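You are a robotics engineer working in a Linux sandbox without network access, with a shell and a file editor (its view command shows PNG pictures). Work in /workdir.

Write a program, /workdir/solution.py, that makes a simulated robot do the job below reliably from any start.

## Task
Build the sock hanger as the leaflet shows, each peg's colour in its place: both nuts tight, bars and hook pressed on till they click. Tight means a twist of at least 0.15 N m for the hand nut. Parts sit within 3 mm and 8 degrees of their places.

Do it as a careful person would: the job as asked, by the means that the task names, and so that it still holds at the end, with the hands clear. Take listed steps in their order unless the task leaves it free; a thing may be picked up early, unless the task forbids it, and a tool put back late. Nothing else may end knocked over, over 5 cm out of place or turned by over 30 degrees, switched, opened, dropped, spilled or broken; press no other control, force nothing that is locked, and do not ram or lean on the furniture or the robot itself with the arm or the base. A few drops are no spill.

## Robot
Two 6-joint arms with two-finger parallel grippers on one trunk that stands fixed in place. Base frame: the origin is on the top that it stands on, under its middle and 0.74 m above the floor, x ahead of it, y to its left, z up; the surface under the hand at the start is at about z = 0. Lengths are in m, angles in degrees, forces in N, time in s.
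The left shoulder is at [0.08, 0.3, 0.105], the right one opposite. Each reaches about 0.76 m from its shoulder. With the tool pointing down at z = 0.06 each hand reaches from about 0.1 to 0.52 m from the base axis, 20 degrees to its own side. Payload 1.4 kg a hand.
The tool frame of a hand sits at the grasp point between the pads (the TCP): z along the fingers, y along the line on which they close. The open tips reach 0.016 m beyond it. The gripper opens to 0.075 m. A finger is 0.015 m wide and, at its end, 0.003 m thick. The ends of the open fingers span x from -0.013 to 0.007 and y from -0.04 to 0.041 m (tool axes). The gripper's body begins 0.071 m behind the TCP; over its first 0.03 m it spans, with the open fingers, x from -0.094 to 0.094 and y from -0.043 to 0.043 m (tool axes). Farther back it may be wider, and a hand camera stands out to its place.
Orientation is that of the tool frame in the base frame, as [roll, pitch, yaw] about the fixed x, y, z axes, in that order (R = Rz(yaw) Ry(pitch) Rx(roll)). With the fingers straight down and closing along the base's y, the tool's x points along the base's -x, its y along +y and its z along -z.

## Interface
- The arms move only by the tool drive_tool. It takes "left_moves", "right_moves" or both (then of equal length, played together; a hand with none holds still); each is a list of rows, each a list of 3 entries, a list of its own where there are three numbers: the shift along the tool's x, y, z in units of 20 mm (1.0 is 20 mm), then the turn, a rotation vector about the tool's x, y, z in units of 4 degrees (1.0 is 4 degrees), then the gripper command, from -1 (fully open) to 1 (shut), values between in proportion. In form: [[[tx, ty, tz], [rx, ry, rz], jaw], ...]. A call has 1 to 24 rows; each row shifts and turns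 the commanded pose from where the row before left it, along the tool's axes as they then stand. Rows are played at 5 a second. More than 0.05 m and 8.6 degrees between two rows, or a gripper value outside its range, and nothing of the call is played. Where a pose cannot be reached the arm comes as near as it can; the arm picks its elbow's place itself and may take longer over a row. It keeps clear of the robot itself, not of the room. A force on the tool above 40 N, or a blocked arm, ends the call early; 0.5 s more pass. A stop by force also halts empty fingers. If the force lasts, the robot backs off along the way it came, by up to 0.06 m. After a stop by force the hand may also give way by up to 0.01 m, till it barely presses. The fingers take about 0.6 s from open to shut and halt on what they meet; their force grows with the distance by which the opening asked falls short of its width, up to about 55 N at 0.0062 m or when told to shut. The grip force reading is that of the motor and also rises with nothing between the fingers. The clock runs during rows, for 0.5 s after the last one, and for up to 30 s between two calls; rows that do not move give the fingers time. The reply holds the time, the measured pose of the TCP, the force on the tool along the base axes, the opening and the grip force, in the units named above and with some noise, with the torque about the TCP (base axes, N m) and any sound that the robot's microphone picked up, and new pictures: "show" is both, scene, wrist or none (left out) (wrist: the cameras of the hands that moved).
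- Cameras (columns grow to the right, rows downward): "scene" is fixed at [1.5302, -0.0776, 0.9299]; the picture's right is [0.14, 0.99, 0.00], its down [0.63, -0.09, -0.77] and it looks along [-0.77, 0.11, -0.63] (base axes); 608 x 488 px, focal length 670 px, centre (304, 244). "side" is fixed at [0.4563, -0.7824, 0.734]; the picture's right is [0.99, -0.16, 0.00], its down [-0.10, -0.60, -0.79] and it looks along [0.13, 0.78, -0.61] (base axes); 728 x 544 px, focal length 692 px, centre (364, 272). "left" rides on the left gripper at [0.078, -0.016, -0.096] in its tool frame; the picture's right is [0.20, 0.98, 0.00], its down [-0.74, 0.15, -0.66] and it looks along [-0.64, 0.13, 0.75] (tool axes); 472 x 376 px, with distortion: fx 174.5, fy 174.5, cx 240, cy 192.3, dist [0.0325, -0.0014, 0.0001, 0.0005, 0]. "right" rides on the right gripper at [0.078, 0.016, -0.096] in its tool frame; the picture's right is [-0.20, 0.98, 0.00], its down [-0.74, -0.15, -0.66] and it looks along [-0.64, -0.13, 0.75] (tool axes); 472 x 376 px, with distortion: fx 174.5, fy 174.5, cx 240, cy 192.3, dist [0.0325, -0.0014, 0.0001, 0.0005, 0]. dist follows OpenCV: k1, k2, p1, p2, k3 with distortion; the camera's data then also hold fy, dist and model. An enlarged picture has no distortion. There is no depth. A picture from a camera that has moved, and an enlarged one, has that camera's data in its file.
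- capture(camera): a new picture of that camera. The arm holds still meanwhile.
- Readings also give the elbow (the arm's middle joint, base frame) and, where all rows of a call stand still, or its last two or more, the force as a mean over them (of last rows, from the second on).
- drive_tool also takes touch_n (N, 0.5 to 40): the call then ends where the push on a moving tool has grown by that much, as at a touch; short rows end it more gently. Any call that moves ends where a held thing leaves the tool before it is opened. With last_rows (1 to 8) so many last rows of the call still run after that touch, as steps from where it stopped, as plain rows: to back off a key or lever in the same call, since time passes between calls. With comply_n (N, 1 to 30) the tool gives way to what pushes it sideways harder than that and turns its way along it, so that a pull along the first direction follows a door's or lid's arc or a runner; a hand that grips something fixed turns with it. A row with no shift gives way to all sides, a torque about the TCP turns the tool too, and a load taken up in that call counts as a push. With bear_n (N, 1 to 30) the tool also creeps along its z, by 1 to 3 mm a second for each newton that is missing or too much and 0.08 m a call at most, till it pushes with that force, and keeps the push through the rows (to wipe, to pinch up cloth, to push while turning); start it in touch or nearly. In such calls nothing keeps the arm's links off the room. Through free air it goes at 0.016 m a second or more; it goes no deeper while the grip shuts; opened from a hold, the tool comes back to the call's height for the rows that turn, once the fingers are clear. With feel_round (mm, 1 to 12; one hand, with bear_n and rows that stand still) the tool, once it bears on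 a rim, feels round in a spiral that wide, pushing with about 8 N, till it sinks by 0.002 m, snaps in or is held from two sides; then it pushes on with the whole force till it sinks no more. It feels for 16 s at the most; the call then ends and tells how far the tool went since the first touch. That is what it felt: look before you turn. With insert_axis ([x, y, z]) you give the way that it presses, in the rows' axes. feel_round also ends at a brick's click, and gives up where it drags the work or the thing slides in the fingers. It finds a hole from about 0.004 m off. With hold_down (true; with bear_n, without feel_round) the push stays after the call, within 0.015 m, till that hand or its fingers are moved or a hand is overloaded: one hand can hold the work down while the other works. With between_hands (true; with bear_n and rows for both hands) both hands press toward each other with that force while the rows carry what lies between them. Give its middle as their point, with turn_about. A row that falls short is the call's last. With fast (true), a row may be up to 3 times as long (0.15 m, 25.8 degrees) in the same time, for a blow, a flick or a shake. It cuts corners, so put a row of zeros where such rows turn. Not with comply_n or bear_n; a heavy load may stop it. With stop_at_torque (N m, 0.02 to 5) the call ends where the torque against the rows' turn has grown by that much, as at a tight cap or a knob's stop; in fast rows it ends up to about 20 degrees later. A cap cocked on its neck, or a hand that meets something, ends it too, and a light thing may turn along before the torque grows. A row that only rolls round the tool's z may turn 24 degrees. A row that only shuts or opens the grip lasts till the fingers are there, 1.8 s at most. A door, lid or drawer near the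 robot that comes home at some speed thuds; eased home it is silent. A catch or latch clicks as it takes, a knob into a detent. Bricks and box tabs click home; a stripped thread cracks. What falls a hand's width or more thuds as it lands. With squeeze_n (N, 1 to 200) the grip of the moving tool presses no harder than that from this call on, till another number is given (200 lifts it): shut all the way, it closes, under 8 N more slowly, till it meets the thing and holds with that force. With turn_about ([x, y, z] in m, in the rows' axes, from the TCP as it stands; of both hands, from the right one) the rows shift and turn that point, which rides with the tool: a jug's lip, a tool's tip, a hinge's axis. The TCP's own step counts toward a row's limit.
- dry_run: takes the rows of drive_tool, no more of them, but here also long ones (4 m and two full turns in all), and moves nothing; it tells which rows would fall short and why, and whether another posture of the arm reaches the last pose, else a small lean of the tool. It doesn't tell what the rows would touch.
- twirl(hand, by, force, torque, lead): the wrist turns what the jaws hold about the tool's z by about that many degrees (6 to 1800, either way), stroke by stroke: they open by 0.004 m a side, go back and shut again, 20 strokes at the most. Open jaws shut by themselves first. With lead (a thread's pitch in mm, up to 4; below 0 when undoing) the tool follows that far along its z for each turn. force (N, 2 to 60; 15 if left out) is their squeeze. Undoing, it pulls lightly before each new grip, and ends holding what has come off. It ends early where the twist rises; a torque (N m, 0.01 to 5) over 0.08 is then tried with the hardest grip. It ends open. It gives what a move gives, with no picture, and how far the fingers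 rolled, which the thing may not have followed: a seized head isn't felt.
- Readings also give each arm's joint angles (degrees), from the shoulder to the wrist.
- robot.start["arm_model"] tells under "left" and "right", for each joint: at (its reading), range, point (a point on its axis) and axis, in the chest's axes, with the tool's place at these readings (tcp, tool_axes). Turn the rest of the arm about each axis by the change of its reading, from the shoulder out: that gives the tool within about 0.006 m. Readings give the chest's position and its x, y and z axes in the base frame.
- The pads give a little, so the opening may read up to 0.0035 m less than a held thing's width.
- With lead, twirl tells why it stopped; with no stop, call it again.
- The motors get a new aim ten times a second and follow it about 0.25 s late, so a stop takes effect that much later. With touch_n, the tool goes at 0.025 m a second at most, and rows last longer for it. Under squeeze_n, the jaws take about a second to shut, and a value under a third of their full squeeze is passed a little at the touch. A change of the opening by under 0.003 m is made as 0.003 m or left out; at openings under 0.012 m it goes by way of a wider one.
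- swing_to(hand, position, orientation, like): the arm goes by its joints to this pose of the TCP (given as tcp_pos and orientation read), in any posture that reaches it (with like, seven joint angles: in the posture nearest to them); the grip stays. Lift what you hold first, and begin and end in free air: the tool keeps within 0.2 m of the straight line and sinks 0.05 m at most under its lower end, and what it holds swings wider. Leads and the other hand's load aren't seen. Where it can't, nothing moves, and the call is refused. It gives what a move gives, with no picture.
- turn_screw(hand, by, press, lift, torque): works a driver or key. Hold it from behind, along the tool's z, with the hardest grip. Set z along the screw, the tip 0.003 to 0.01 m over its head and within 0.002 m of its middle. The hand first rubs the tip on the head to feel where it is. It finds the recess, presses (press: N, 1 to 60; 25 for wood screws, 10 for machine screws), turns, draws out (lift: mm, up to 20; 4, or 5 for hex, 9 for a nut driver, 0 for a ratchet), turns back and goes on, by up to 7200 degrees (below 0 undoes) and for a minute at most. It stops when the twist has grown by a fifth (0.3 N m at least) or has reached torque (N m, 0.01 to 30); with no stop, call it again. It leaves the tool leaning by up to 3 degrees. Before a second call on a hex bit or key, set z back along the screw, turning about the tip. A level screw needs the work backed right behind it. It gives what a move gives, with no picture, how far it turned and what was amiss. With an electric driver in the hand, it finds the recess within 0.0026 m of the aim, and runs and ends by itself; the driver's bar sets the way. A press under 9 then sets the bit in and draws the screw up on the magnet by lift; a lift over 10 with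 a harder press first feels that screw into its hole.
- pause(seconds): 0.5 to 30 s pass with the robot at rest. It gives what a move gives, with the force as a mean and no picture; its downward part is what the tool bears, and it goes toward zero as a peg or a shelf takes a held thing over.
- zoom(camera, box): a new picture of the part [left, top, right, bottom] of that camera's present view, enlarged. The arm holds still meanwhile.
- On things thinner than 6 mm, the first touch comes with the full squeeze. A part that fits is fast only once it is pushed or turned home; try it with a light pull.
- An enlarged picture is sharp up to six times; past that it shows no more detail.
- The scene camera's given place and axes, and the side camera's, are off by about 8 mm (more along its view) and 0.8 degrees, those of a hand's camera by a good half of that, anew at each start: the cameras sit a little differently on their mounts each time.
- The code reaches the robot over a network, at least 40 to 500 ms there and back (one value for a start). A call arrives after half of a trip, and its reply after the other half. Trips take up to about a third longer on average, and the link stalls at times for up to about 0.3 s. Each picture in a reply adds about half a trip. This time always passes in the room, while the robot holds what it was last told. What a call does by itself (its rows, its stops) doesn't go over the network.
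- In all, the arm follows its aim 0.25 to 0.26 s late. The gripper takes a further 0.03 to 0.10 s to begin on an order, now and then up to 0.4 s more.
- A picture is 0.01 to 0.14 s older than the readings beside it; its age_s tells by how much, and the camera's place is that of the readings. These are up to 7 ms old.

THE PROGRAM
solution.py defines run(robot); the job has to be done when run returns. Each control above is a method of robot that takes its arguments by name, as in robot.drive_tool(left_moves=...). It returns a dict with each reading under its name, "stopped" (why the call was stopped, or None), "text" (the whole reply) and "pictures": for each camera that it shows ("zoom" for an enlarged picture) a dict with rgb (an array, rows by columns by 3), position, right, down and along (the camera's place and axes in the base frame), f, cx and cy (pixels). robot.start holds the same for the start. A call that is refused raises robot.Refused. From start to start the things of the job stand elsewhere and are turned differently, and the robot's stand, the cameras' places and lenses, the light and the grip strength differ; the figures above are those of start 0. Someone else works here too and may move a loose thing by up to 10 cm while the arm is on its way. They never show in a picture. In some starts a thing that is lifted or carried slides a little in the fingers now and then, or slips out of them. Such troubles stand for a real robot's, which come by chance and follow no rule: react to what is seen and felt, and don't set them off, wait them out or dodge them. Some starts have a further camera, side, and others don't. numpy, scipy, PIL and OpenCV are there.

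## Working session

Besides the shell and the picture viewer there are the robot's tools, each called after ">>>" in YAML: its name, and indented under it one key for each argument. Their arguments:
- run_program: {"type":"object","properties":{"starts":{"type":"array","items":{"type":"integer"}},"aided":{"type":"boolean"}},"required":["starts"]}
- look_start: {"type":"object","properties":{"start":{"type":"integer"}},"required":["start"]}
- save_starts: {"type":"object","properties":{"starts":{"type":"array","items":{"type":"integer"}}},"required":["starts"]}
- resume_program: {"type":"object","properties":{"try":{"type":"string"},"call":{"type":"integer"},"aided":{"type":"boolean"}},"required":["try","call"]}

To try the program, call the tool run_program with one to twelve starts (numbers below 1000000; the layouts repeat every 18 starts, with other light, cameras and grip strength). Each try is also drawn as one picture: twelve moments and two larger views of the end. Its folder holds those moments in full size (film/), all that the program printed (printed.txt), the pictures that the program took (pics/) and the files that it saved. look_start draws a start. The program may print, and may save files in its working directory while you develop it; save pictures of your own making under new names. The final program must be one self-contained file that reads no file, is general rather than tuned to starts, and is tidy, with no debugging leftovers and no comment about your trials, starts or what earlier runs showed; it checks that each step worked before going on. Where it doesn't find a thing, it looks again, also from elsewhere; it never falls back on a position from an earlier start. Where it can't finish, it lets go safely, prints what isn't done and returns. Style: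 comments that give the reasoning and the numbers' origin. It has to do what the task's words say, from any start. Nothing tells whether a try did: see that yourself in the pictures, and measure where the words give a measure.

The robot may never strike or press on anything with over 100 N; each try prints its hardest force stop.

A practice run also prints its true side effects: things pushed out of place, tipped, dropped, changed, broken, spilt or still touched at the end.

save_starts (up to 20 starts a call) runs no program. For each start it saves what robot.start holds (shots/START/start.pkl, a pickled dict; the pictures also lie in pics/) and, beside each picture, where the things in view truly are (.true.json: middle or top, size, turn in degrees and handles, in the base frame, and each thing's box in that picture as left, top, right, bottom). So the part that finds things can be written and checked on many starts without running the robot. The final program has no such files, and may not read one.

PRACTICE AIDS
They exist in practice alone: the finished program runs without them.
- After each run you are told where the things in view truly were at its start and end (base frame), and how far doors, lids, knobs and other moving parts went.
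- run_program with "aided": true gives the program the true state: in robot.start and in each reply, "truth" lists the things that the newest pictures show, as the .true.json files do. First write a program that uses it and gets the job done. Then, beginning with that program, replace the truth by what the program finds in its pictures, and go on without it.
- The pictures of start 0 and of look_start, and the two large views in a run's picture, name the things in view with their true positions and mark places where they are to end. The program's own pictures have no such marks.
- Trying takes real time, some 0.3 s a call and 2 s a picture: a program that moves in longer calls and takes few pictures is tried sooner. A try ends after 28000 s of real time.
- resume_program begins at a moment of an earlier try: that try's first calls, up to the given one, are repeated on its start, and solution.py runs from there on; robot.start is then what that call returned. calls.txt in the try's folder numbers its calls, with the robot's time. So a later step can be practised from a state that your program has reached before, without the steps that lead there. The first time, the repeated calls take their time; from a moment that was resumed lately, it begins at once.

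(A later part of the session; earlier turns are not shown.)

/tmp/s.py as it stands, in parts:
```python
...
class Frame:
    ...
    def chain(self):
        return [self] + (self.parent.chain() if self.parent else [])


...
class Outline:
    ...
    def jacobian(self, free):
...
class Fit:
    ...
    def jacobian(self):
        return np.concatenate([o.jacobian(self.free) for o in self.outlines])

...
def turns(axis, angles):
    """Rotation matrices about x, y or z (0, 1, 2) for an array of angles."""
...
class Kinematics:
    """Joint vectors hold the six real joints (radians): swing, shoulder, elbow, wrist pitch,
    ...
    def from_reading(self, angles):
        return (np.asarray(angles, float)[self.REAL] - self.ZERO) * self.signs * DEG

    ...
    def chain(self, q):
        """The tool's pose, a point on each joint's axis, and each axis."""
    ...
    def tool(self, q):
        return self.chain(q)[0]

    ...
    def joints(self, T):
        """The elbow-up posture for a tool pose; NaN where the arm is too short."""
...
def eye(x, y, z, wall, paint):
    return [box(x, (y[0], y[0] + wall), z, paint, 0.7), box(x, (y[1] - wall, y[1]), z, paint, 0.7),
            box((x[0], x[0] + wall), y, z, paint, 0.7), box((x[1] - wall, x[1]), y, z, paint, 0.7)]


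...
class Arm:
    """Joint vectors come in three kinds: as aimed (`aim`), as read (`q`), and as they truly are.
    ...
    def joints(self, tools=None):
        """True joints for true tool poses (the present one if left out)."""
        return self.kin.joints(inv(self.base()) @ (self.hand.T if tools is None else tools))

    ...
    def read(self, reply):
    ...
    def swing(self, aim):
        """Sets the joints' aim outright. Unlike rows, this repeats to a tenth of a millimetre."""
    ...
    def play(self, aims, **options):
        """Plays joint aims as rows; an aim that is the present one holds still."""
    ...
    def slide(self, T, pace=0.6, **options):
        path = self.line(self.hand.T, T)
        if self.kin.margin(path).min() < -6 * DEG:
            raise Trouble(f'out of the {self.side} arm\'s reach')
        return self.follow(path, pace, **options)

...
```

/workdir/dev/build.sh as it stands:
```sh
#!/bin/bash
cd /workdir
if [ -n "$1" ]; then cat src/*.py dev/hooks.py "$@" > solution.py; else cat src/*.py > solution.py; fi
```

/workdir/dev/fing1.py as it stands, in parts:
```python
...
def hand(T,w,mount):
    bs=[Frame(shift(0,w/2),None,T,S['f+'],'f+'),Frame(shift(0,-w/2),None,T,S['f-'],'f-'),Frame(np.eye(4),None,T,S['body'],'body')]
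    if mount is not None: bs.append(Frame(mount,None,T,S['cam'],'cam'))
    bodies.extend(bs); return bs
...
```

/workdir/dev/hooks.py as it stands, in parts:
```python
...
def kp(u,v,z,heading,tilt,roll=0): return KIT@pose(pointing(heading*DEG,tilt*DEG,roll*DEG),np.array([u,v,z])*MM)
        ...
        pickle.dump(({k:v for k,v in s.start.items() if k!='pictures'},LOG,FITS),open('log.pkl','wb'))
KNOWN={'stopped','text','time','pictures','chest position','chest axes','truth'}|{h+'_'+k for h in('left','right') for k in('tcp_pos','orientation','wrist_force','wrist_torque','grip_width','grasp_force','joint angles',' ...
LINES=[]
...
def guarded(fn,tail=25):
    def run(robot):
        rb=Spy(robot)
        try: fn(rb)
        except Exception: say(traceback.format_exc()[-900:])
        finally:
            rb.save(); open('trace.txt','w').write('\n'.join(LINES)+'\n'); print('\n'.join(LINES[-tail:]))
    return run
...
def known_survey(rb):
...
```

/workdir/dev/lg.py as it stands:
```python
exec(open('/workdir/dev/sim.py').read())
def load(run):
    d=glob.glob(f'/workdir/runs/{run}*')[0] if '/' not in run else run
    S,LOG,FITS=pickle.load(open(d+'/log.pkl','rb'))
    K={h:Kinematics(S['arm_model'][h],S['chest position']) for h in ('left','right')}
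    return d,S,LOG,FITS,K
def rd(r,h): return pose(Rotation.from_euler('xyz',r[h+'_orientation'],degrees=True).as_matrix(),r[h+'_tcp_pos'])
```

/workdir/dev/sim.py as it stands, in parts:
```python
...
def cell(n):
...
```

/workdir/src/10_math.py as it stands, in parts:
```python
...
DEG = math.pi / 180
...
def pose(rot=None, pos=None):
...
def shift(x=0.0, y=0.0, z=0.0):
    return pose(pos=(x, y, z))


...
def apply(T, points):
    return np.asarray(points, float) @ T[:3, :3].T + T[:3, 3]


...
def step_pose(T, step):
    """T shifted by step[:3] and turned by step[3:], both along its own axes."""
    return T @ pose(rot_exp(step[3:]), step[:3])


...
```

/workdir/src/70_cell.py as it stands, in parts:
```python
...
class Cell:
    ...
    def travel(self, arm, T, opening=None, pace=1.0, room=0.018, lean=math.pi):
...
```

View /workdir/runs/011_start2/film.png

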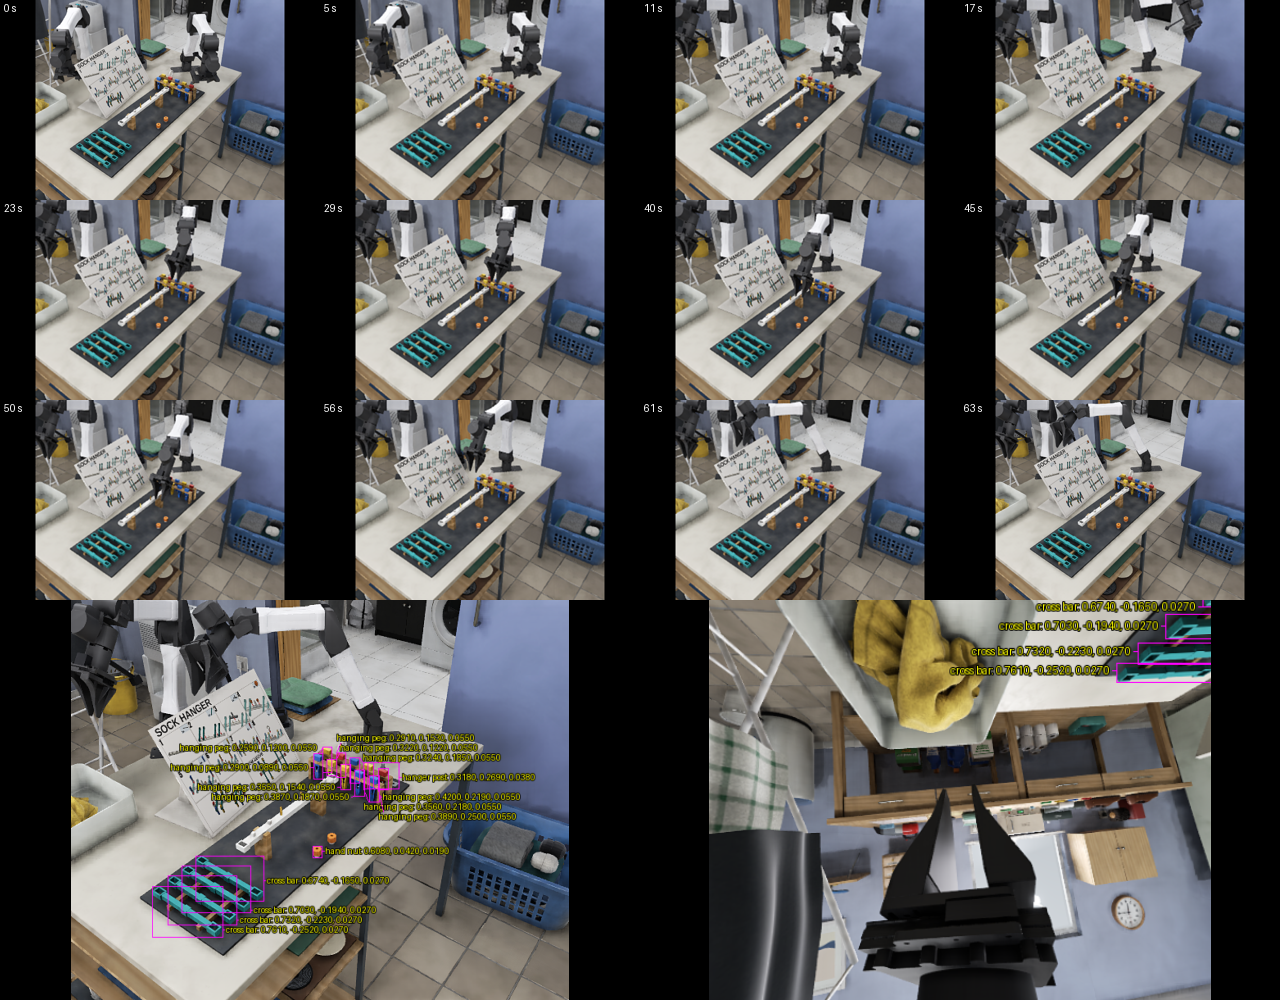

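```bash
cd /workdir; python3 - <<'E'
exec(open('/workdir/dev/lg.py').read())
d,S,LOG,FITS,K=load('011')
for n,name,kw,r,note in LOG[19:35]:
    aim=K['left'].from_reading(kw['like']); q=K['left'].joints(rd(r,'left')); qt=K['left'].from_reading(r['left_joint angles'])
    print(n,'%.2f'%r['time'],'q-told',(q-qt)/DEG,'aim-told',(aim-qt)/DEG,'dpos',(np.array(kw['position'])-r['left_tcp_pos'])*1e3,r['left_wrist_force'])
print(LOG[25][3]['text'][:900])
print(q/DEG)
d,S,LOG,FITS,K=load('010'); prev=None
for n,name,kw,r,note in LOG:
    if name=='swing_to':
        h=kw['hand']; aim=K[h].joints(pose(Rotation.from_euler('xyz',kw['orientation'],degrees=True).as_matrix(),kw['position'])); q=K[h].joints(rd(r,h))
        if prev is not None: print(n,h[0],'like' in kw,'daim',(aim-prev[0])/DEG,'aim-q',(aim-q)/DEG)
        prev=aim,q
E
```

```text
20 24.50 q-told [-0.03  0.07 -0.1   0.01  0.05  0.  ] aim-told [ 0.06 -0.94  0.99 -1.14  0.28  0.06] dpos [-0.27  0.2   3.15] [3.2, -1.0, 1.6]
21 25.40 q-told [ 0.03 -0.01 -0.07  0.03 -0.    0.  ] aim-told [-0.12 -1.05  0.91 -0.98 -0.29 -0.22] dpos [-0.77 -0.27  3.54] [1.9, 0.0, 3.0]
22 26.20 q-told [-0.04  0.1  -0.12  0.05 -0.01 -0.01] aim-told [-0.26 -0.91  0.53 -0.76 -0.18 -0.29] dpos [-0.94 -1.22  5.06] [5.2, -0.7, 4.0]
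23 27.10 q-told [ 0.01 -0.05  0.01 -0.03  0.02  0.06] aim-told [-0.2   0.64 -1.38  0.77  0.15 -0.13] dpos [ 0.98 -2.61  1.88] [-1.7, 1.3, -1.6]
24 28.00 q-told [ 0.02 -0.04 -0.02 -0.03  0.02  0.07] aim-told [ 0.16  0.56  0.25 -0.34 -0.09  0.15] dpos [ 1.78  0.97 -5.68] [-5.1, 0.9, -2.1]
25 28.90 q-told [ 0.01 -0.05  0.07 -0.   -0.04 -0.07] aim-told [-0.01 -0.97 -0.31  0.1   0.23  0.05] dpos [-1.17 -0.57  9.16] [-1.4, 0.4, -3.1]
26 29.80 q-told [ 0.06  0.05 -0.04 -0.01  0.08  0.03] aim-told [-0.08 -0.77  0.03 -0.06  0.19  0.1 ] dpos [-1.7  -0.91  5.85] [4.7, -1.1, 3.4]
27 30.60 q-told [-0.01  0.06 -0.13  0.1   0.01  0.04] aim-told [-0.05  0.72 -0.93  0.55 -0.19 -0.02] dpos [ 1.63 -0.27 -0.92] [-2.9, 0.8, -1.7]
28 31.50 q-told [ 0.06  0.01 -0.14  0.11  0.06  0.02] aim-told [-0.03 -0.76  0.21 -0.12 -0.22  0.22] dpos [-1.11  0.56  4.02] [4.0, -0.9, 0.9]
29 32.40 q-told [ 0.01  0.01 -0.    0.02 -0.01 -0.01] aim-told [ 0.05  0.75  0.09  0.15 -0.16  0.28] dpos [ 0.68  0.78 -6.41] [3.6, -0.6, 3.2]
30 33.30 q-told [ 0.07  0.06 -0.01  0.07  0.11  0.07] aim-told [-0.01 -0.8   0.16 -0.1   0.2   0.17] dpos [-1.33 -0.44  5.71] [6.6, -1.6, 2.7]
31 34.10 q-told [ 0.04  0.05 -0.08  0.01 -0.01 -0.01] aim-told [ 0.01 -0.94  0.19 -0.25 -0.11 -0.12] dpos [-1.19  0.39  6.27] [3.6, -0.6, 0.5]
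32 35.00 q-told [ 0.02  0.11 -0.09  0.08  0.06  0.05] aim-told [ 0.   -0.91  0.4  -0.52 -0.   -0.14] dpos [-0.76  0.12  5.67] [0.4, -0.4, -0.8]
33 35.90 q-told [ 0.04  0.05 -0.07  0.08  0.08  0.06] aim-told [-0.16 -1.01  0.57 -0.73 -0.21 -0.2 ] dpos [-0.76 -0.7   5.34] [5.0, -1.7, 1.6]
34 36.70 q-told [-0.03  0.05 -0.02 -0.03 -0.01 -0.05] aim-told [-0.09 -1.12  1.16 -1.22 -0.26 -0.25] dpos [-0.66  0.34  3.57] [2.5, -1.3, 1.5]
35 37.60 q-told [-0.03  0.    0.03 -0.05 -0.07 -0.03] aim-told [-0.01 -1.08  0.85 -0.92 -0.26 -0.15] dpos [-0.47  0.8   4.58] [3.1, -0.8, 1.9]
time: 29.8
left_tcp_pos: [0.4808, 0.1365, 0.1905]
left_orientation: [176.0, 38.2, 131.5]
left_wrist_force: [4.7, -1.1, 3.4]
left_wrist_torque: [0.06, 0.08, 0.01]
left_grip_width: 0.03
left_grasp_force: 0.1
left_joint angles: [18.2, 16.6, 0.0, 75.7, 51.8, 75.5, -24.2]
left_elbow: [0.151, 0.2701, 0.358]
right_tcp_pos: [0.3193, -0.4538, 0.2746]
right_orientation: [-179.4, 40.4, 150.1]
right_wrist_force: [0.1, -0.7, 0.3]
right_wrist_torque: [-0.01, 0.03, 0.01]
right_grip_width: 0.02
right_grasp_force: 0.2
right_joint angles: [-30.4, -13.2, 0.0, 87.5, 65.3, 90.3, -0.4]
right_elbow: [0.0249, -0.2801, 0.3621]
chest position: [-0.0, -0.0, 0.1051]
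chest axes: [[1.0, 0.0, 0.0], [0.0, 1.0, 0.0], [0.0, 0.0, 1.0]]
[-18.03  16.4   77.93  50.05  14.43  24.17]Traceback (most recent call last):
  File "<stdin>", line 8, in <module>
  File "<string>", line 4, in load
ValueError: not enough values to unpack (expected 3, got 2)
```

```bash
cd /workdir; cat dev/e7.py; python3 - <<'E'
exec(open('/workdir/dev/lg.py').read())
S,LOG=pickle.load(open('runs/010_start2/log.pkl','rb')); prev=None
K={h:Kinematics(S['arm_model'][h],S['chest position']) for h in ('left','right')}
for e in LOG:
    n,name,kw,r=e[:4]
    if name=='swing_to':
        h=kw['hand']; aim=K[h].joints(pose(Rotation.from_euler('xyz',kw['orientation'],degrees=True).as_matrix(),kw['position'])); q=K[h].joints(rd(r,h))
        if prev is not None: print(n,h[0],'like' in kw,'daim',(aim-prev[0])/DEG,'aim-q',(aim-q)/DEG)
        prev=aim,q
E
```

```text
def run(robot):
    rb=Spy(robot); L=XArm(rb,'left'); R=XArm(rb,'right')
    def sw(T):
        old=L.cmd; t=rb.last['time']
        try: r=L.swing(T); print(rb.note['phase'],round(T[2,3]*1e3),'took',round(r['time']-t,1),r['left_tcp_pos'],r['left_wrist_force'],r['stopped'])
        except rb.Refused as e: L.cmd=old; print(rb.note['phase'],round(T[2,3]*1e3),'refused',e)
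    try:
        L.jaw=1; L.go(pose(pointing(0,20*DEG),(.42,.29,.21)))
        qa=np.array([-30,42,28,60,0,0])*DEG; A=L.K.tool(qa); L.go(A)
        side=np.array([.5,.866,0]); L.go(shift(*(side*.01))@A)
        for name,d in (('t03',.03),('t08',.08),('t15',.15)):
            rb.note['phase']=name
            for i in range(4): L.play([shift(*(side*d*MM*(k+1)))@L.cmd for k in range(10)])
        rb.note['phase']='swing'
        L.go(kp(-30,-60,200,5,40));L.go(kp(-30,-70,150,4,35)); L.go(kp(-30,-70,80,4,35))
        for z in (60,45,35,30,25,20,15,10,0,-15,60): sw(kp(-30,-70,z,4,35))
        rb.note['phase']='spine'
        L.go(kp(-30,-70,170,4,35)); L.go(kp(-107,0,170,0,30))
        for z in (140,125,118,112,106,100,90,140): sw(kp(-107,0,z,0,30))
        L.go(kp(-107,0,170,0,30))
    finally: rb.save()
20 l True daim [ 0.    0.72  2.34 -3.06  0.    0.  ] aim-q [ 0.05  0.93  0.42 -0.56 -0.23 -0.04]
21 l True daim [ 0.    0.57  1.43 -2.    0.    0.  ] aim-q [-0.02  0.84  0.52 -0.76 -0.21 -0.02]
22 l True daim [ 0.    0.31  0.68 -0.99  0.    0.  ] aim-q [ 0.03  0.77  0.57 -0.54 -0.24 -0.06]
23 l True daim [ 0.    0.33  0.65 -0.98  0.    0.  ] aim-q [ 0.09  0.77  0.58 -0.64 -0.21 -0.01]
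24 l True daim [ 0.    0.35  0.63 -0.98  0.    0.  ] aim-q [ 0.1   1.12  1.06 -1.38 -0.2  -0.  ]
25 l True daim [ 0.    0.37  0.6  -0.97  0.    0.  ] aim-q [ 0.07  1.56  1.47 -2.13 -0.22 -0.02]
26 l True daim [ 0.    0.38  0.58 -0.96  0.    0.  ] aim-q [ 0.05  1.95  1.95 -3.   -0.23 -0.04]
27 l True daim [ 0.    0.82  1.09 -1.9   0.    0.  ] aim-q [ 0.08  3.    2.34 -4.04 -0.21 -0.02]
28 l True daim [ 0.    1.34  1.45 -2.8   0.    0.  ] aim-q [ 0.08  4.86  2.39 -5.25 -0.21 -0.01]
29 l True daim [ 0.   -5.2  -9.44 14.65  0.    0.  ] aim-q [ 0.14 -0.03 -0.89  0.02 -0.23 -0.05]
32 l True daim [ 11.23 -11.42  -3.4   20.69   7.55  13.26] aim-q [ 0.3  -1.01  0.49 -0.48  0.63  0.39]
33 l True daim [ 0.   -0.16  3.64 -3.47  0.    0.  ] aim-q [ 0.33 -0.85  0.32 -0.46  0.65  0.42]
34 l True daim [ 0.   -0.    1.59 -1.59  0.    0.  ] aim-q [ 0.23 -0.8   0.31 -0.41  0.58  0.35]
35 l True daim [ 0.    0.03  1.32 -1.35  0.    0.  ] aim-q [ 0.19 -0.68  0.57 -0.39  0.52  0.27]
36 l True daim [ 0.    0.06  1.28 -1.34  0.    0.  ] aim-q [ 0.17 -0.55  0.88 -0.41  0.52  0.31]
37 l True daim [ 0.    0.1   1.23 -1.33  0.    0.  ] aim-q [ 0.2  -0.09  0.83 -0.21  0.54  0.33]
38 l True daim [ 0.    0.23  1.97 -2.2   0.    0.  ] aim-q [ 0.23  0.83  1.16 -0.32  0.5   0.33]
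39 l True daim [  0.    -0.26 -11.03  11.28   0.     0.  ] aim-q [ 0.13  0.94 -0.74  0.63  0.44  0.31]
```

```bash
cd /workdir; sed -i "s/'grasp_force','joint angles','elbow')}/'grasp_force','joint angles','elbow','mean force')}|{h+\" joints allow a turn about the tool's z of\" for h in('left','right')}/" dev/hooks.py; cat > dev/e9.py <<'E'
def main(rb):
    c=known_survey(rb); L,R=c.arms
    L.slide(shift(z=.04)@L.hand.T); c.travel(L,kp(-135,82,190,0,35),.03)
    a0=L.aim.copy(); a=a0.copy(); E=np.eye(6)*DEG
    for j in (2,3,1):
        rb.note['phase']='j%d'%j
        for d in [.4]*6+[-.4]*8+[.4]*2: a=a+d*E[j]; L.swing(a)
    rb.note['phase']='same'
    for i in range(4): L.swing(a)
    rb.note['phase']='AB'
    for i in range(8): L.swing(a+(E[2]-E[3])*1.5*(-1)**i)
    rng=np.random.default_rng(0); seq=a0+np.cumsum(rng.normal(size=(14,6))*(.3,.9,.9,.9,.3,.3),0)*DEG
    for rep in (0,1):
        rb.note['phase']='rnd%d'%rep; L.swing(a0+E.sum(0)*2); L.swing(a0)
        for s in seq: L.swing(s)
    rb.note['phase']='rows'; L.swing(a0+E.sum(0)*2); L.swing(a0)
    for s in seq: L.play([s])
run=guarded(main,3)
E
dev/build.sh dev/e9.py; python3 dev/mock.py 2 | tail -1
```

```text
mock ok: calls 111 pictures 0 time 112 cpu 1.1
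```

>>> run_program:
  starts: [2]

```text
start 2: the program ran to its end; ended at 100 s after 111 calls; force stops 0; side effects: none; picture: runs/012_start2/film.png
truly, at the start (base frame, m): hanging peg middle [0.387, 0.187, 0.055], turned 135.0 degrees; hanging peg middle [0.29, 0.089, 0.055], turned 135.0 degrees; hanging peg middle [0.324, 0.185, 0.055], turned 135.0 degrees; hanging peg middle [0.42, 0.219, 0.055], turned 135.0 degrees; hanging peg middle [0.322, 0.122, 0.055], turned 135.0 degrees; hanging peg middle [0.356, 0.218, 0.055], turned 135.0 degrees; hanging peg middle [0.259, 0.12, 0.055], turned 135.0 degrees; hanging peg middle [0.355, 0.154, 0.055], turned 135.0 degrees; hanging peg middle [0.389, 0.25, 0.055], turned 135.0 degrees; hanging peg middle [0.291, 0.153, 0.055], turned 135.0 degrees; hanger post middle [0.318, 0.269, 0.038], turned -135.0 degrees; cross bar middle [0.761, -0.252, 0.027], turned 135.0 degrees; cross bar middle [0.732, -0.223, 0.027], turned 135.0 degrees; cross bar middle [0.703, -0.194, 0.027], turned 135.0 degrees; cross bar middle [0.674, -0.165, 0.027], turned 135.0 degrees; hand nut middle [0.608, 0.042, 0.019], turned 135.0 degrees
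truly, at the end (base frame, m): hanging peg middle [0.387, 0.187, 0.055], turned 135.0 degrees; hanging peg middle [0.29, 0.089, 0.055], turned 135.0 degrees; hanging peg middle [0.324, 0.185, 0.055], turned 135.0 degrees; hanging peg middle [0.42, 0.219, 0.055], turned 135.0 degrees; hanging peg middle [0.322, 0.122, 0.055], turned 135.0 degrees; hanging peg middle [0.356, 0.218, 0.055], turned 135.0 degrees; hanging peg middle [0.259, 0.12, 0.055], turned 135.0 degrees; hanging peg middle [0.355, 0.154, 0.055], turned 135.0 degrees; hanging peg middle [0.389, 0.25, 0.055], turned 135.0 degrees; hanging peg middle [0.291, 0.153, 0.055], turned 135.0 degrees; hanger post middle [0.318, 0.269, 0.038], turned -135.0 degrees; cross bar middle [0.761, -0.252, 0.027], turned 135.0 degrees; cross bar middle [0.732, -0.223, 0.027], turned 135.0 degrees; cross bar middle [0.703, -0.194, 0.027], turned 135.0 degrees; cross bar middle [0.674, -0.165, 0.027], turned 135.0 degrees; hand nut middle [0.608, 0.042, 0.019], turned 135.0 degrees
[0 0s] fit 0 0.87/548 cam:7.6,0.1 cpu0.1
[0 0s] fit 1 0.95/711 cam:7.1,0.4 cpu0.2
[0 0s] leaflet 0.89 [ -79.61 -175.83    0.     -0.     -0.      7.3 ]
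```

```bash
cd /workdir; python3 - <<'E'
exec(open('/workdir/dev/lg.py').read())
d,S,LOG,FITS,K=load('012'); k=K['left']; P={}
pa=None
for n,name,kw,r,note in LOG[2:]:
    q=k.joints(rd(r,'left'))
    if name=='swing_to': aim=k.from_reading(kw['like'])
    else:
        t,w,j=kw['left_moves'][0]; aim=k.joints(step_pose(k.tool(aim),np.r_[np.array(t)*.02,np.array(w)*4*DEG]))
    if pa is None: a0=aim
    P.setdefault(note['phase'],[]).append(((aim-a0)/DEG,(q-a0)/DEG)); pa=aim
np.set_printoptions(linewidth=250)
for ph in ('j2','j3','j1','same','AB'):
    A=np.array(P[ph]); print(ph)
    for j in (1,2,3): print('  aim',A[:,0,j].round(1)) if np.ptp(A[:,0,j])>.01 else 0; print('  q%d '%j,A[:,1,j])
for j in (0,1,2,3,4):
    print('joint',j,'aim',np.array(P['rnd0'])[:,0,j])
    for ph in ('rnd0','rnd1','rows'): A=np.array(P[ph]); print('   err',ph,A[:,0,j]-A[:,1,j])
E
```

```text
Traceback (most recent call last):
  File "<stdin>", line 8, in <module>
NameError: name 'aim' is not defined. Did you mean: 'Arm'?
```

```bash
cd /workdir; cat > dev/t2.py <<'E'
exec(open('/workdir/dev/lg.py').read())
d,S,LOG,FITS,K=load('012'); k=K['left']; P={}
pa=None
for n,name,kw,r,note in LOG:
    if 'phase' not in note: continue
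    q=k.joints(rd(r,'left'))
    if name=='swing_to': aim=k.from_reading(kw['like'])
    else:
        t,w,j=kw['left_moves'][0]; aim=k.joints(step_pose(k.tool(aim),np.r_[np.array(t)*.02,np.array(w)*4*DEG]))
    if pa is None: a0=aim
    P.setdefault(note['phase'],[]).append(((aim-a0)/DEG,(q-a0)/DEG)); pa=aim
np.set_printoptions(linewidth=250)
for ph in ('j2','j3','j1','same','AB'):
    A=np.array(P[ph]); print(ph)
    for j in (1,2,3): print('  aim',A[:,0,j].round(2)) if np.ptp(A[:,0,j])>.01 else 0; print('  q%d '%j,A[:,1,j])
for j in (0,1,2,3,4):
    print('joint',j,'aim',np.array(P['rnd0'])[:,0,j])
    for ph in ('rnd0','rnd1','rows'): A=np.array(P[ph]); print('   err',ph,A[:,0,j]-A[:,1,j])
E
python3 dev/t2.py
```

```text
j2
  q1  [0.6  0.56 0.71 0.59 0.56 0.62 0.59 0.6  0.57 0.6  0.64 0.65 0.57 0.48 0.4  0.49]
  aim [ 0.   0.4  0.8  1.2  1.6  2.   1.6  1.2  0.8  0.4  0.  -0.4 -0.8 -1.2 -0.8 -0.4]
  q2  [ 0.3   0.49  0.17  0.72  1.36  1.55  1.59  1.54  0.52  0.46 -0.39 -0.4  -0.46 -0.62 -0.51 -0.58]
  q3  [-0.07 -0.25  0.24  0.04 -0.02  0.07  0.03  0.05  0.18  0.22  0.47  0.36  0.18 -0.25 -0.34 -0.13]
j3
  q1  [0.56 0.59 0.49 0.54 0.5  0.45 0.53 0.51 0.53 0.52 0.56 0.5  0.44 0.4  0.4  0.37]
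  q2  [-0.39 -0.52 -0.36 -0.41 -0.4  -0.29 -0.49 -0.44 -0.43 -0.46 -0.55 -0.39 -0.28 -0.25 -0.3  -0.23]
  aim [ 0.4  0.8  1.2  1.6  2.   2.4  2.   1.6  1.2  0.8  0.4  0.  -0.4 -0.8 -0.4  0. ]
  q3  [ 0.45  0.57  0.5   1.06  1.46  1.75  1.95  1.92  1.59  1.58  0.83  0.58 -0.09 -0.21 -0.31 -0.1 ]
j1
  aim [ 0.4  0.8  1.2  1.6  2.   2.4  2.   1.6  1.2  0.8  0.4  0.  -0.4 -0.8 -0.4  0. ]
  q1  [0.38 0.35 0.4  0.68 1.01 1.78 1.69 1.75 1.71 1.75 1.32 1.18 0.74 0.31 0.3  0.23]
  q2  [-0.2  -0.1  -0.2  -0.16 -0.09 -0.11 -0.05 -0.2  -0.22 -0.41 -0.46 -0.35 -0.27 -0.35 -0.28 -0.19]
  q3  [-0.16 -0.17 -0.14 -0.24 -0.28 -0.11 -0.22  0.01  0.04  0.01 -0.    0.04 -0.04 -0.01  0.03 -0.08]
same
  q1  [0.2 0.2 0.2 0.2]
  q2  [-0.12 -0.13 -0.13 -0.13]
  q3  [-0.12 -0.12 -0.12 -0.12]
AB
  q1  [0.13 0.08 0.12 0.14 0.1  0.17 0.1  0.19]
  aim [ 1.1 -1.9  1.1 -1.9  1.1 -1.9  1.1 -1.9]
  q2  [ 1.05 -1.18  0.21 -1.22  0.55 -1.44  0.2  -1.4 ]
  aim [-1.5  1.5 -1.5  1.5 -1.5  1.5 -1.5  1.5]
  q3  [-1.31  0.95 -0.74  1.16 -0.84  1.24 -0.7   1.28]
joint 0 aim [ 2.    0.    0.04  0.43 -0.27 -0.15  0.13 -0.18 -0.37  0.03  0.57  0.18  0.05  0.53  0.83  0.84]
   err rnd0 [ 0.32 -0.35 -0.22 -0.01 -0.22 -0.18 -0.15 -0.17 -0.31 -0.08  0.27 -0.07  0.01  0.21  0.09  0.13]
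   err rnd1 [ 0.19 -0.3  -0.27 -0.13 -0.17 -0.24 -0.06 -0.14 -0.27 -0.11  0.24 -0.02 -0.03  0.2   0.24  0.29]
   err rows [ 0.37 -0.32 -0.27  0.01 -0.16 -0.05  0.23  0.1   0.05  0.15  0.33  0.08 -0.15  0.22  0.15 -0.01]
joint 1 aim [ 2.    0.   -0.12  0.73  0.54  1.47  1.56  1.37  1.25  1.96  3.14  3.5   2.44  3.63  3.08  4.88]
   err rnd0 [ 0.74 -1.1  -1.1  -0.32 -0.35  0.5   0.43  0.27  0.21  0.81  0.86  0.85 -0.15  0.83  0.28  0.79]
   err rnd1 [-0.98 -1.08 -0.61  0.22  0.01  0.76  0.64  0.42  0.19  0.64  0.62  0.88 -0.14  0.97  0.31  0.81]
   err rows [-1.61 -0.81 -0.85 -0.   -0.23  0.6   0.7   0.51  0.31  0.95  0.81  0.87 -0.18  0.78  0.27  1.15]
joint 2 aim [ 1.6  -0.4   0.18 -0.46 -1.58 -1.69 -2.36 -2.51 -1.8  -1.56 -1.24 -0.85  0.71  1.28  2.92  3.09]
   err rnd0 [ 0.5  -0.38  0.32 -0.   -0.69 -0.5  -0.3  -0.43  0.09 -0.04  0.22  0.16  0.19  0.43  1.04  0.19]
   err rnd1 [-0.86 -0.11 -0.15 -0.5  -0.29 -0.29 -0.73 -0.78  0.07  0.06  0.38  0.14 -0.04  0.18 -0.01  0.04]
   err rows [-0.61 -0.59 -0.16 -0.74 -1.15 -1.09 -0.93 -1.02 -0.6  -0.39 -0.23  0.21  0.39  0.54  0.21 -0.42]
joint 3 aim [ 2.    0.    0.09 -1.04 -1.7  -0.47 -1.3  -0.82  0.53  0.25 -0.84 -0.22 -0.66 -2.65 -3.83 -4.4 ]
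   err rnd0 [ 0.35 -0.82 -0.66 -0.98 -0.29  0.26 -0.67 -0.19  0.63  0.43 -0.44  0.27 -0.02 -0.82 -1.15 -0.44]
   err rnd1 [ 0.62 -0.45 -0.   -0.64 -0.93  0.25 -0.36  0.1   0.44  0.09 -0.73  0.19 -0.05 -0.72 -0.22 -0.28]
   err rows [ 0.23 -0.42 -0.21 -0.55 -0.21  0.57 -0.1   0.32  0.84  0.41 -0.28  0.16 -0.35 -0.76 -0.54  0.17]
joint 4 aim [ 2.    0.   -0.16 -0.35 -0.51 -0.71 -0.85 -0.78 -1.16 -0.72 -0.73 -1.08 -0.98 -0.97 -1.16 -1.28]
   err rnd0 [ 0.45 -0.37 -0.38 -0.51 -0.22 -0.43 -0.23 -0.14 -0.42 -0.11 -0.01 -0.42 -0.2  -0.3  -0.39 -0.24]
   err rnd1 [ 0.57 -0.43 -0.64 -0.45 -0.23 -0.19 -0.28 -0.15 -0.47 -0.01 -0.08 -0.35 -0.23 -0.3  -0.31 -0.17]
   err rows [ 0.65 -0.32 -0.4  -0.5  -0.29 -0.31 -0.27  0.03 -0.23  0.13  0.25 -0.04 -0.06 -0.06 -0.12 -0.21]
```

```bash
cd /workdir; cat > dev/t2.py <<'E'
exec(open('/workdir/dev/lg.py').read())
from scipy.optimize import least_squares
def seqs(run):
    d,S,LOG,FITS,K=load(run); k=K['left']; out=[]; qp=None
    for n,name,kw,r,note in LOG:
        if name=='zoom': continue
        q=k.joints(rd(r,'left'))
        if name=='swing_to': aim=k.from_reading(kw['like']); out.append((aim,qp,q,'s'))
        elif note.get('phase')=='rows':
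            t,w,j=kw['left_moves'][0]; aim=k.joints(step_pose(k.tool(aim),np.r_[np.array(t)*.02,np.array(w)*4*DEG])); out.append((aim,qp,q,'r'))
        qp=q
    return k,out
for run in ('011','012'):
    k,D=seqs(run); A,P,Q=(np.array([d[i] for d in D]) for i in range(3)); kind=np.array([d[3] for d in D])
    def pred(x):
        b,c,s=x[:6],x[6:12],.25*DEG; e=A-c-P
        sp=lambda z:s*.5*np.logaddexp(0,z/(s*.5))
        return P+sp(e-b)-sp(-e-b)
    x=least_squares(lambda x:((pred(x)-Q)[kind=='s']).ravel(),np.r_[Arm.BAND,np.zeros(6)]).x
    print(run,'band',x[:6]/DEG,'bias',x[6:]/DEG)
    for kk in 'sr':
        m=kind==kk
        if not m.any(): continue
        R=(pred(x)-Q)[m]; print(' ',kk,'joint rms',R.std(0)/DEG); 
        E=np.array([k.jacobian(q)@r for q,r in zip(Q[m],R)]); E[:,:3]=np.einsum('nji,nj->ni',turns(2,Q[m][:,0]),E[:,:3]); E[:,3:]=np.einsum('nji,nj->ni',turns(2,Q[m][:,0]),E[:,3:])
        print('    radial,lateral,up rms',E.std(0)*MMD)
        if run=='012' and kk=='s': print(np.corrcoef(R.T))
S,LOG=pickle.load(open('runs/010_start2/log.pkl','rb')); k=Kinematics(S['arm_model']['left'],S['chest position'])
for e in LOG[:18]:
    n,name,kw,r=e[:4]; print(n,e[4].get('phase'),k.joints(rd(r,'left'))/DEG,np.array(r['left_tcp_pos'])*1e3)
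E
python3 dev/t2.py
```

```text
Traceback (most recent call last):
  File "/workdir/dev/t2.py", line 14, in <module>
    k,D=seqs(run); A,P,Q=(np.array([d[i] for d in D]) for i in range(3)); kind=np.array([d[3] for d in D])
                   ^^^^^
  File "/workdir/dev/t2.py", line 14, in <genexpr>
    k,D=seqs(run); A,P,Q=(np.array([d[i] for d in D]) for i in range(3)); kind=np.array([d[3] for d in D])
                          ~~~~~~~~^^^^^^^^^^^^^^^^^^^
ValueError: setting an array element with a sequence. The requested array has an inhomogeneous shape after 1 dimensions. The detected shape was (34,) + inhomogeneous part.
```

```bash
cd /workdir; sed -i "s/if name=='zoom': continue/if name=='zoom' or not r.get('left_tcp_pos'): continue/; s/k,D=seqs(run);/k,D=seqs(run); D=[d for d in D if d[1] is not None];/" dev/t2.py; python3 dev/t2.py
```

```text
011 band [ 8.89 24.71 20.33  6.36  0.28  8.77] bias [  8.64 -23.92  19.48  -5.85  -0.1    8.45]
  s joint rms [0.1  0.11 0.57 0.54 0.09 0.1 ]
    radial,lateral,up rms [0.97 0.78 2.55 0.09 0.32 0.12]
012 band [0.25 0.95 0.42 0.51 0.47 0.34] bias [-0.04 -0.13 -0.07 -0.09  0.07 -0.08]
  s joint rms [0.08 0.11 0.22 0.19 0.08 0.08]
    radial,lateral,up rms [0.58 0.58 1.28 0.06 0.23 0.1 ]
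[[ 1.   -0.02 -0.1   0.1   0.34  0.11]
 [-0.02  1.   -0.25  0.48 -0.14  0.03]
 [-0.1  -0.25  1.   -0.61  0.11 -0.1 ]
 [ 0.1   0.48 -0.61  1.    0.04  0.24]
 [ 0.34 -0.14  0.11  0.04  1.    0.35]
 [ 0.11  0.03 -0.1   0.24  0.35  1.  ]]
  r joint rms [0.1  0.1  0.28 0.24 0.09 0.07]
    radial,lateral,up rms [0.56 0.59 1.55 0.08 0.24 0.09]
1 None [-1.74 14.98 69.27 77.86 -0.4  -1.56] [417.8 289.1 202.1]
2 None [-29.78  40.42  30.05  58.83  -0.27  -0.3 ] [546.4  22.3 258.2]
3 None [-29.13  41.81  27.18  60.32   0.6    0.49] [549.6  25.6 259.4]
4 t03 [-29.1   41.96  26.81  60.53   0.62   0.51] [549.7  25.8 259.7]
5 t03 [-29.07  42.02  26.69  60.59   0.64   0.53] [549.9  26.  259.7]
6 t03 [-29.05  42.11  26.5   60.69   0.66   0.54] [550.   26.1 259.8]
7 t03 [-29.09  42.32  26.09  60.89   0.55   0.45] [550.1  25.9 259.9]
8 t08 [-28.83  42.58  25.55  61.18   0.65   0.61] [551.4  27.9 260.1]
9 t08 [-28.68  43.16  24.43  61.81   0.76   0.71] [552.2  28.8 259.9]
10 t08 [-28.59  43.36  24.36  62.08   0.83   0.77] [552.3  29.6 257.7]
11 t08 [-28.47  43.7   23.4   62.51   0.93   0.85] [552.9  30.4 259.4]
12 t15 [-28.42  43.35  24.44  62.02   0.96   0.89] [553.1  30.8 257.5]
13 t15 [-28.26  44.19  25.39  62.13   1.15   1.03] [554.5  31.3 243.3]
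14 t15 [-28.03  44.16  24.48  62.57   1.33   1.17] [554.7  33.3 248.1]
15 t15 [-28.    45.1   21.63  63.68   1.27   1.17] [555.6  33.3 254. ]
16 swing [-39.76  31.22  54.22  54.66   0.32   0.26] [456.7 -31.  197.5]
17 swing [-41.01  31.81  60.    52.19   0.25   0.07] [445.6 -36.2 161.3]
18 swing [-41.26  31.89  76.33  36.38   0.23   0.04] [446.2 -39.6  88.2]
```

```bash
cd /workdir; python3 - <<'E'
exec(open('/workdir/dev/lg.py').read())
d,S,LOG,FITS,K=load('011'); c=cell(2); L,R=c.arms
for e in (LOG[-4],LOG[-1]):
    r=e[3]; ql=K['left'].joints(rd(r,'left')); qr=K['right'].joints(rd(r,'right'))
    Tl,pl,_=K['left'].chain(ql); Tr,pr,_=K['right'].chain(qr)
    cam=apply(Tl,L.told_mount[:3,3]); body=apply(Tl,[(-.044,0,-.088),(-.095,0,-.075)])
    def seg(p,a,b): t=np.clip((p-a)@(b-a)/((b-a)@(b-a)),0,1); return np.linalg.norm(p-a-t*(b-a))*1e3
    for nm,p in (('tcp',Tl[:3,3]),('cam',cam),('body',body[0]),('palmend',body[1]),('j5',pl[4]),('j4',pl[3])):
        print(nm,p*1e3,[round(seg(p,pr[i],pr[i+1])) for i in (1,2,3)],'pole',round(np.hypot(*p[:2])*1e3))
E
```

```text
tcp [ 222.  -206.6  299.4] [199, 202, 248] pole 303
cam [ 124.85 -148.02  245.6 ] [164, 202, 349] pole 194
body [ 150.67 -181.56  362.37] [159, 151, 251] pole 236
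palmend [ 165.96 -205.5   406.67] [165, 135, 207] pole 264
j5 [  83.88 -145.45  381.92] [148, 148, 296] pole 168
j4 [ 80.34 -79.27 414.61] [214, 214, 346] pole 113
tcp [ 222.9 -206.5  295.5] [200, 205, 250] pole 304
cam [ 126.05 -146.18  243.1 ] [166, 205, 352] pole 193
body [ 151.39 -183.18  358.92] [158, 151, 251] pole 238
palmend [ 166.47 -208.44  402.56] [164, 133, 206] pole 267
j5 [  84.6  -147.53  379.29] [146, 146, 295] pole 170
j4 [ 81.   -82.03 413.32] [211, 211, 344] pole 115
```

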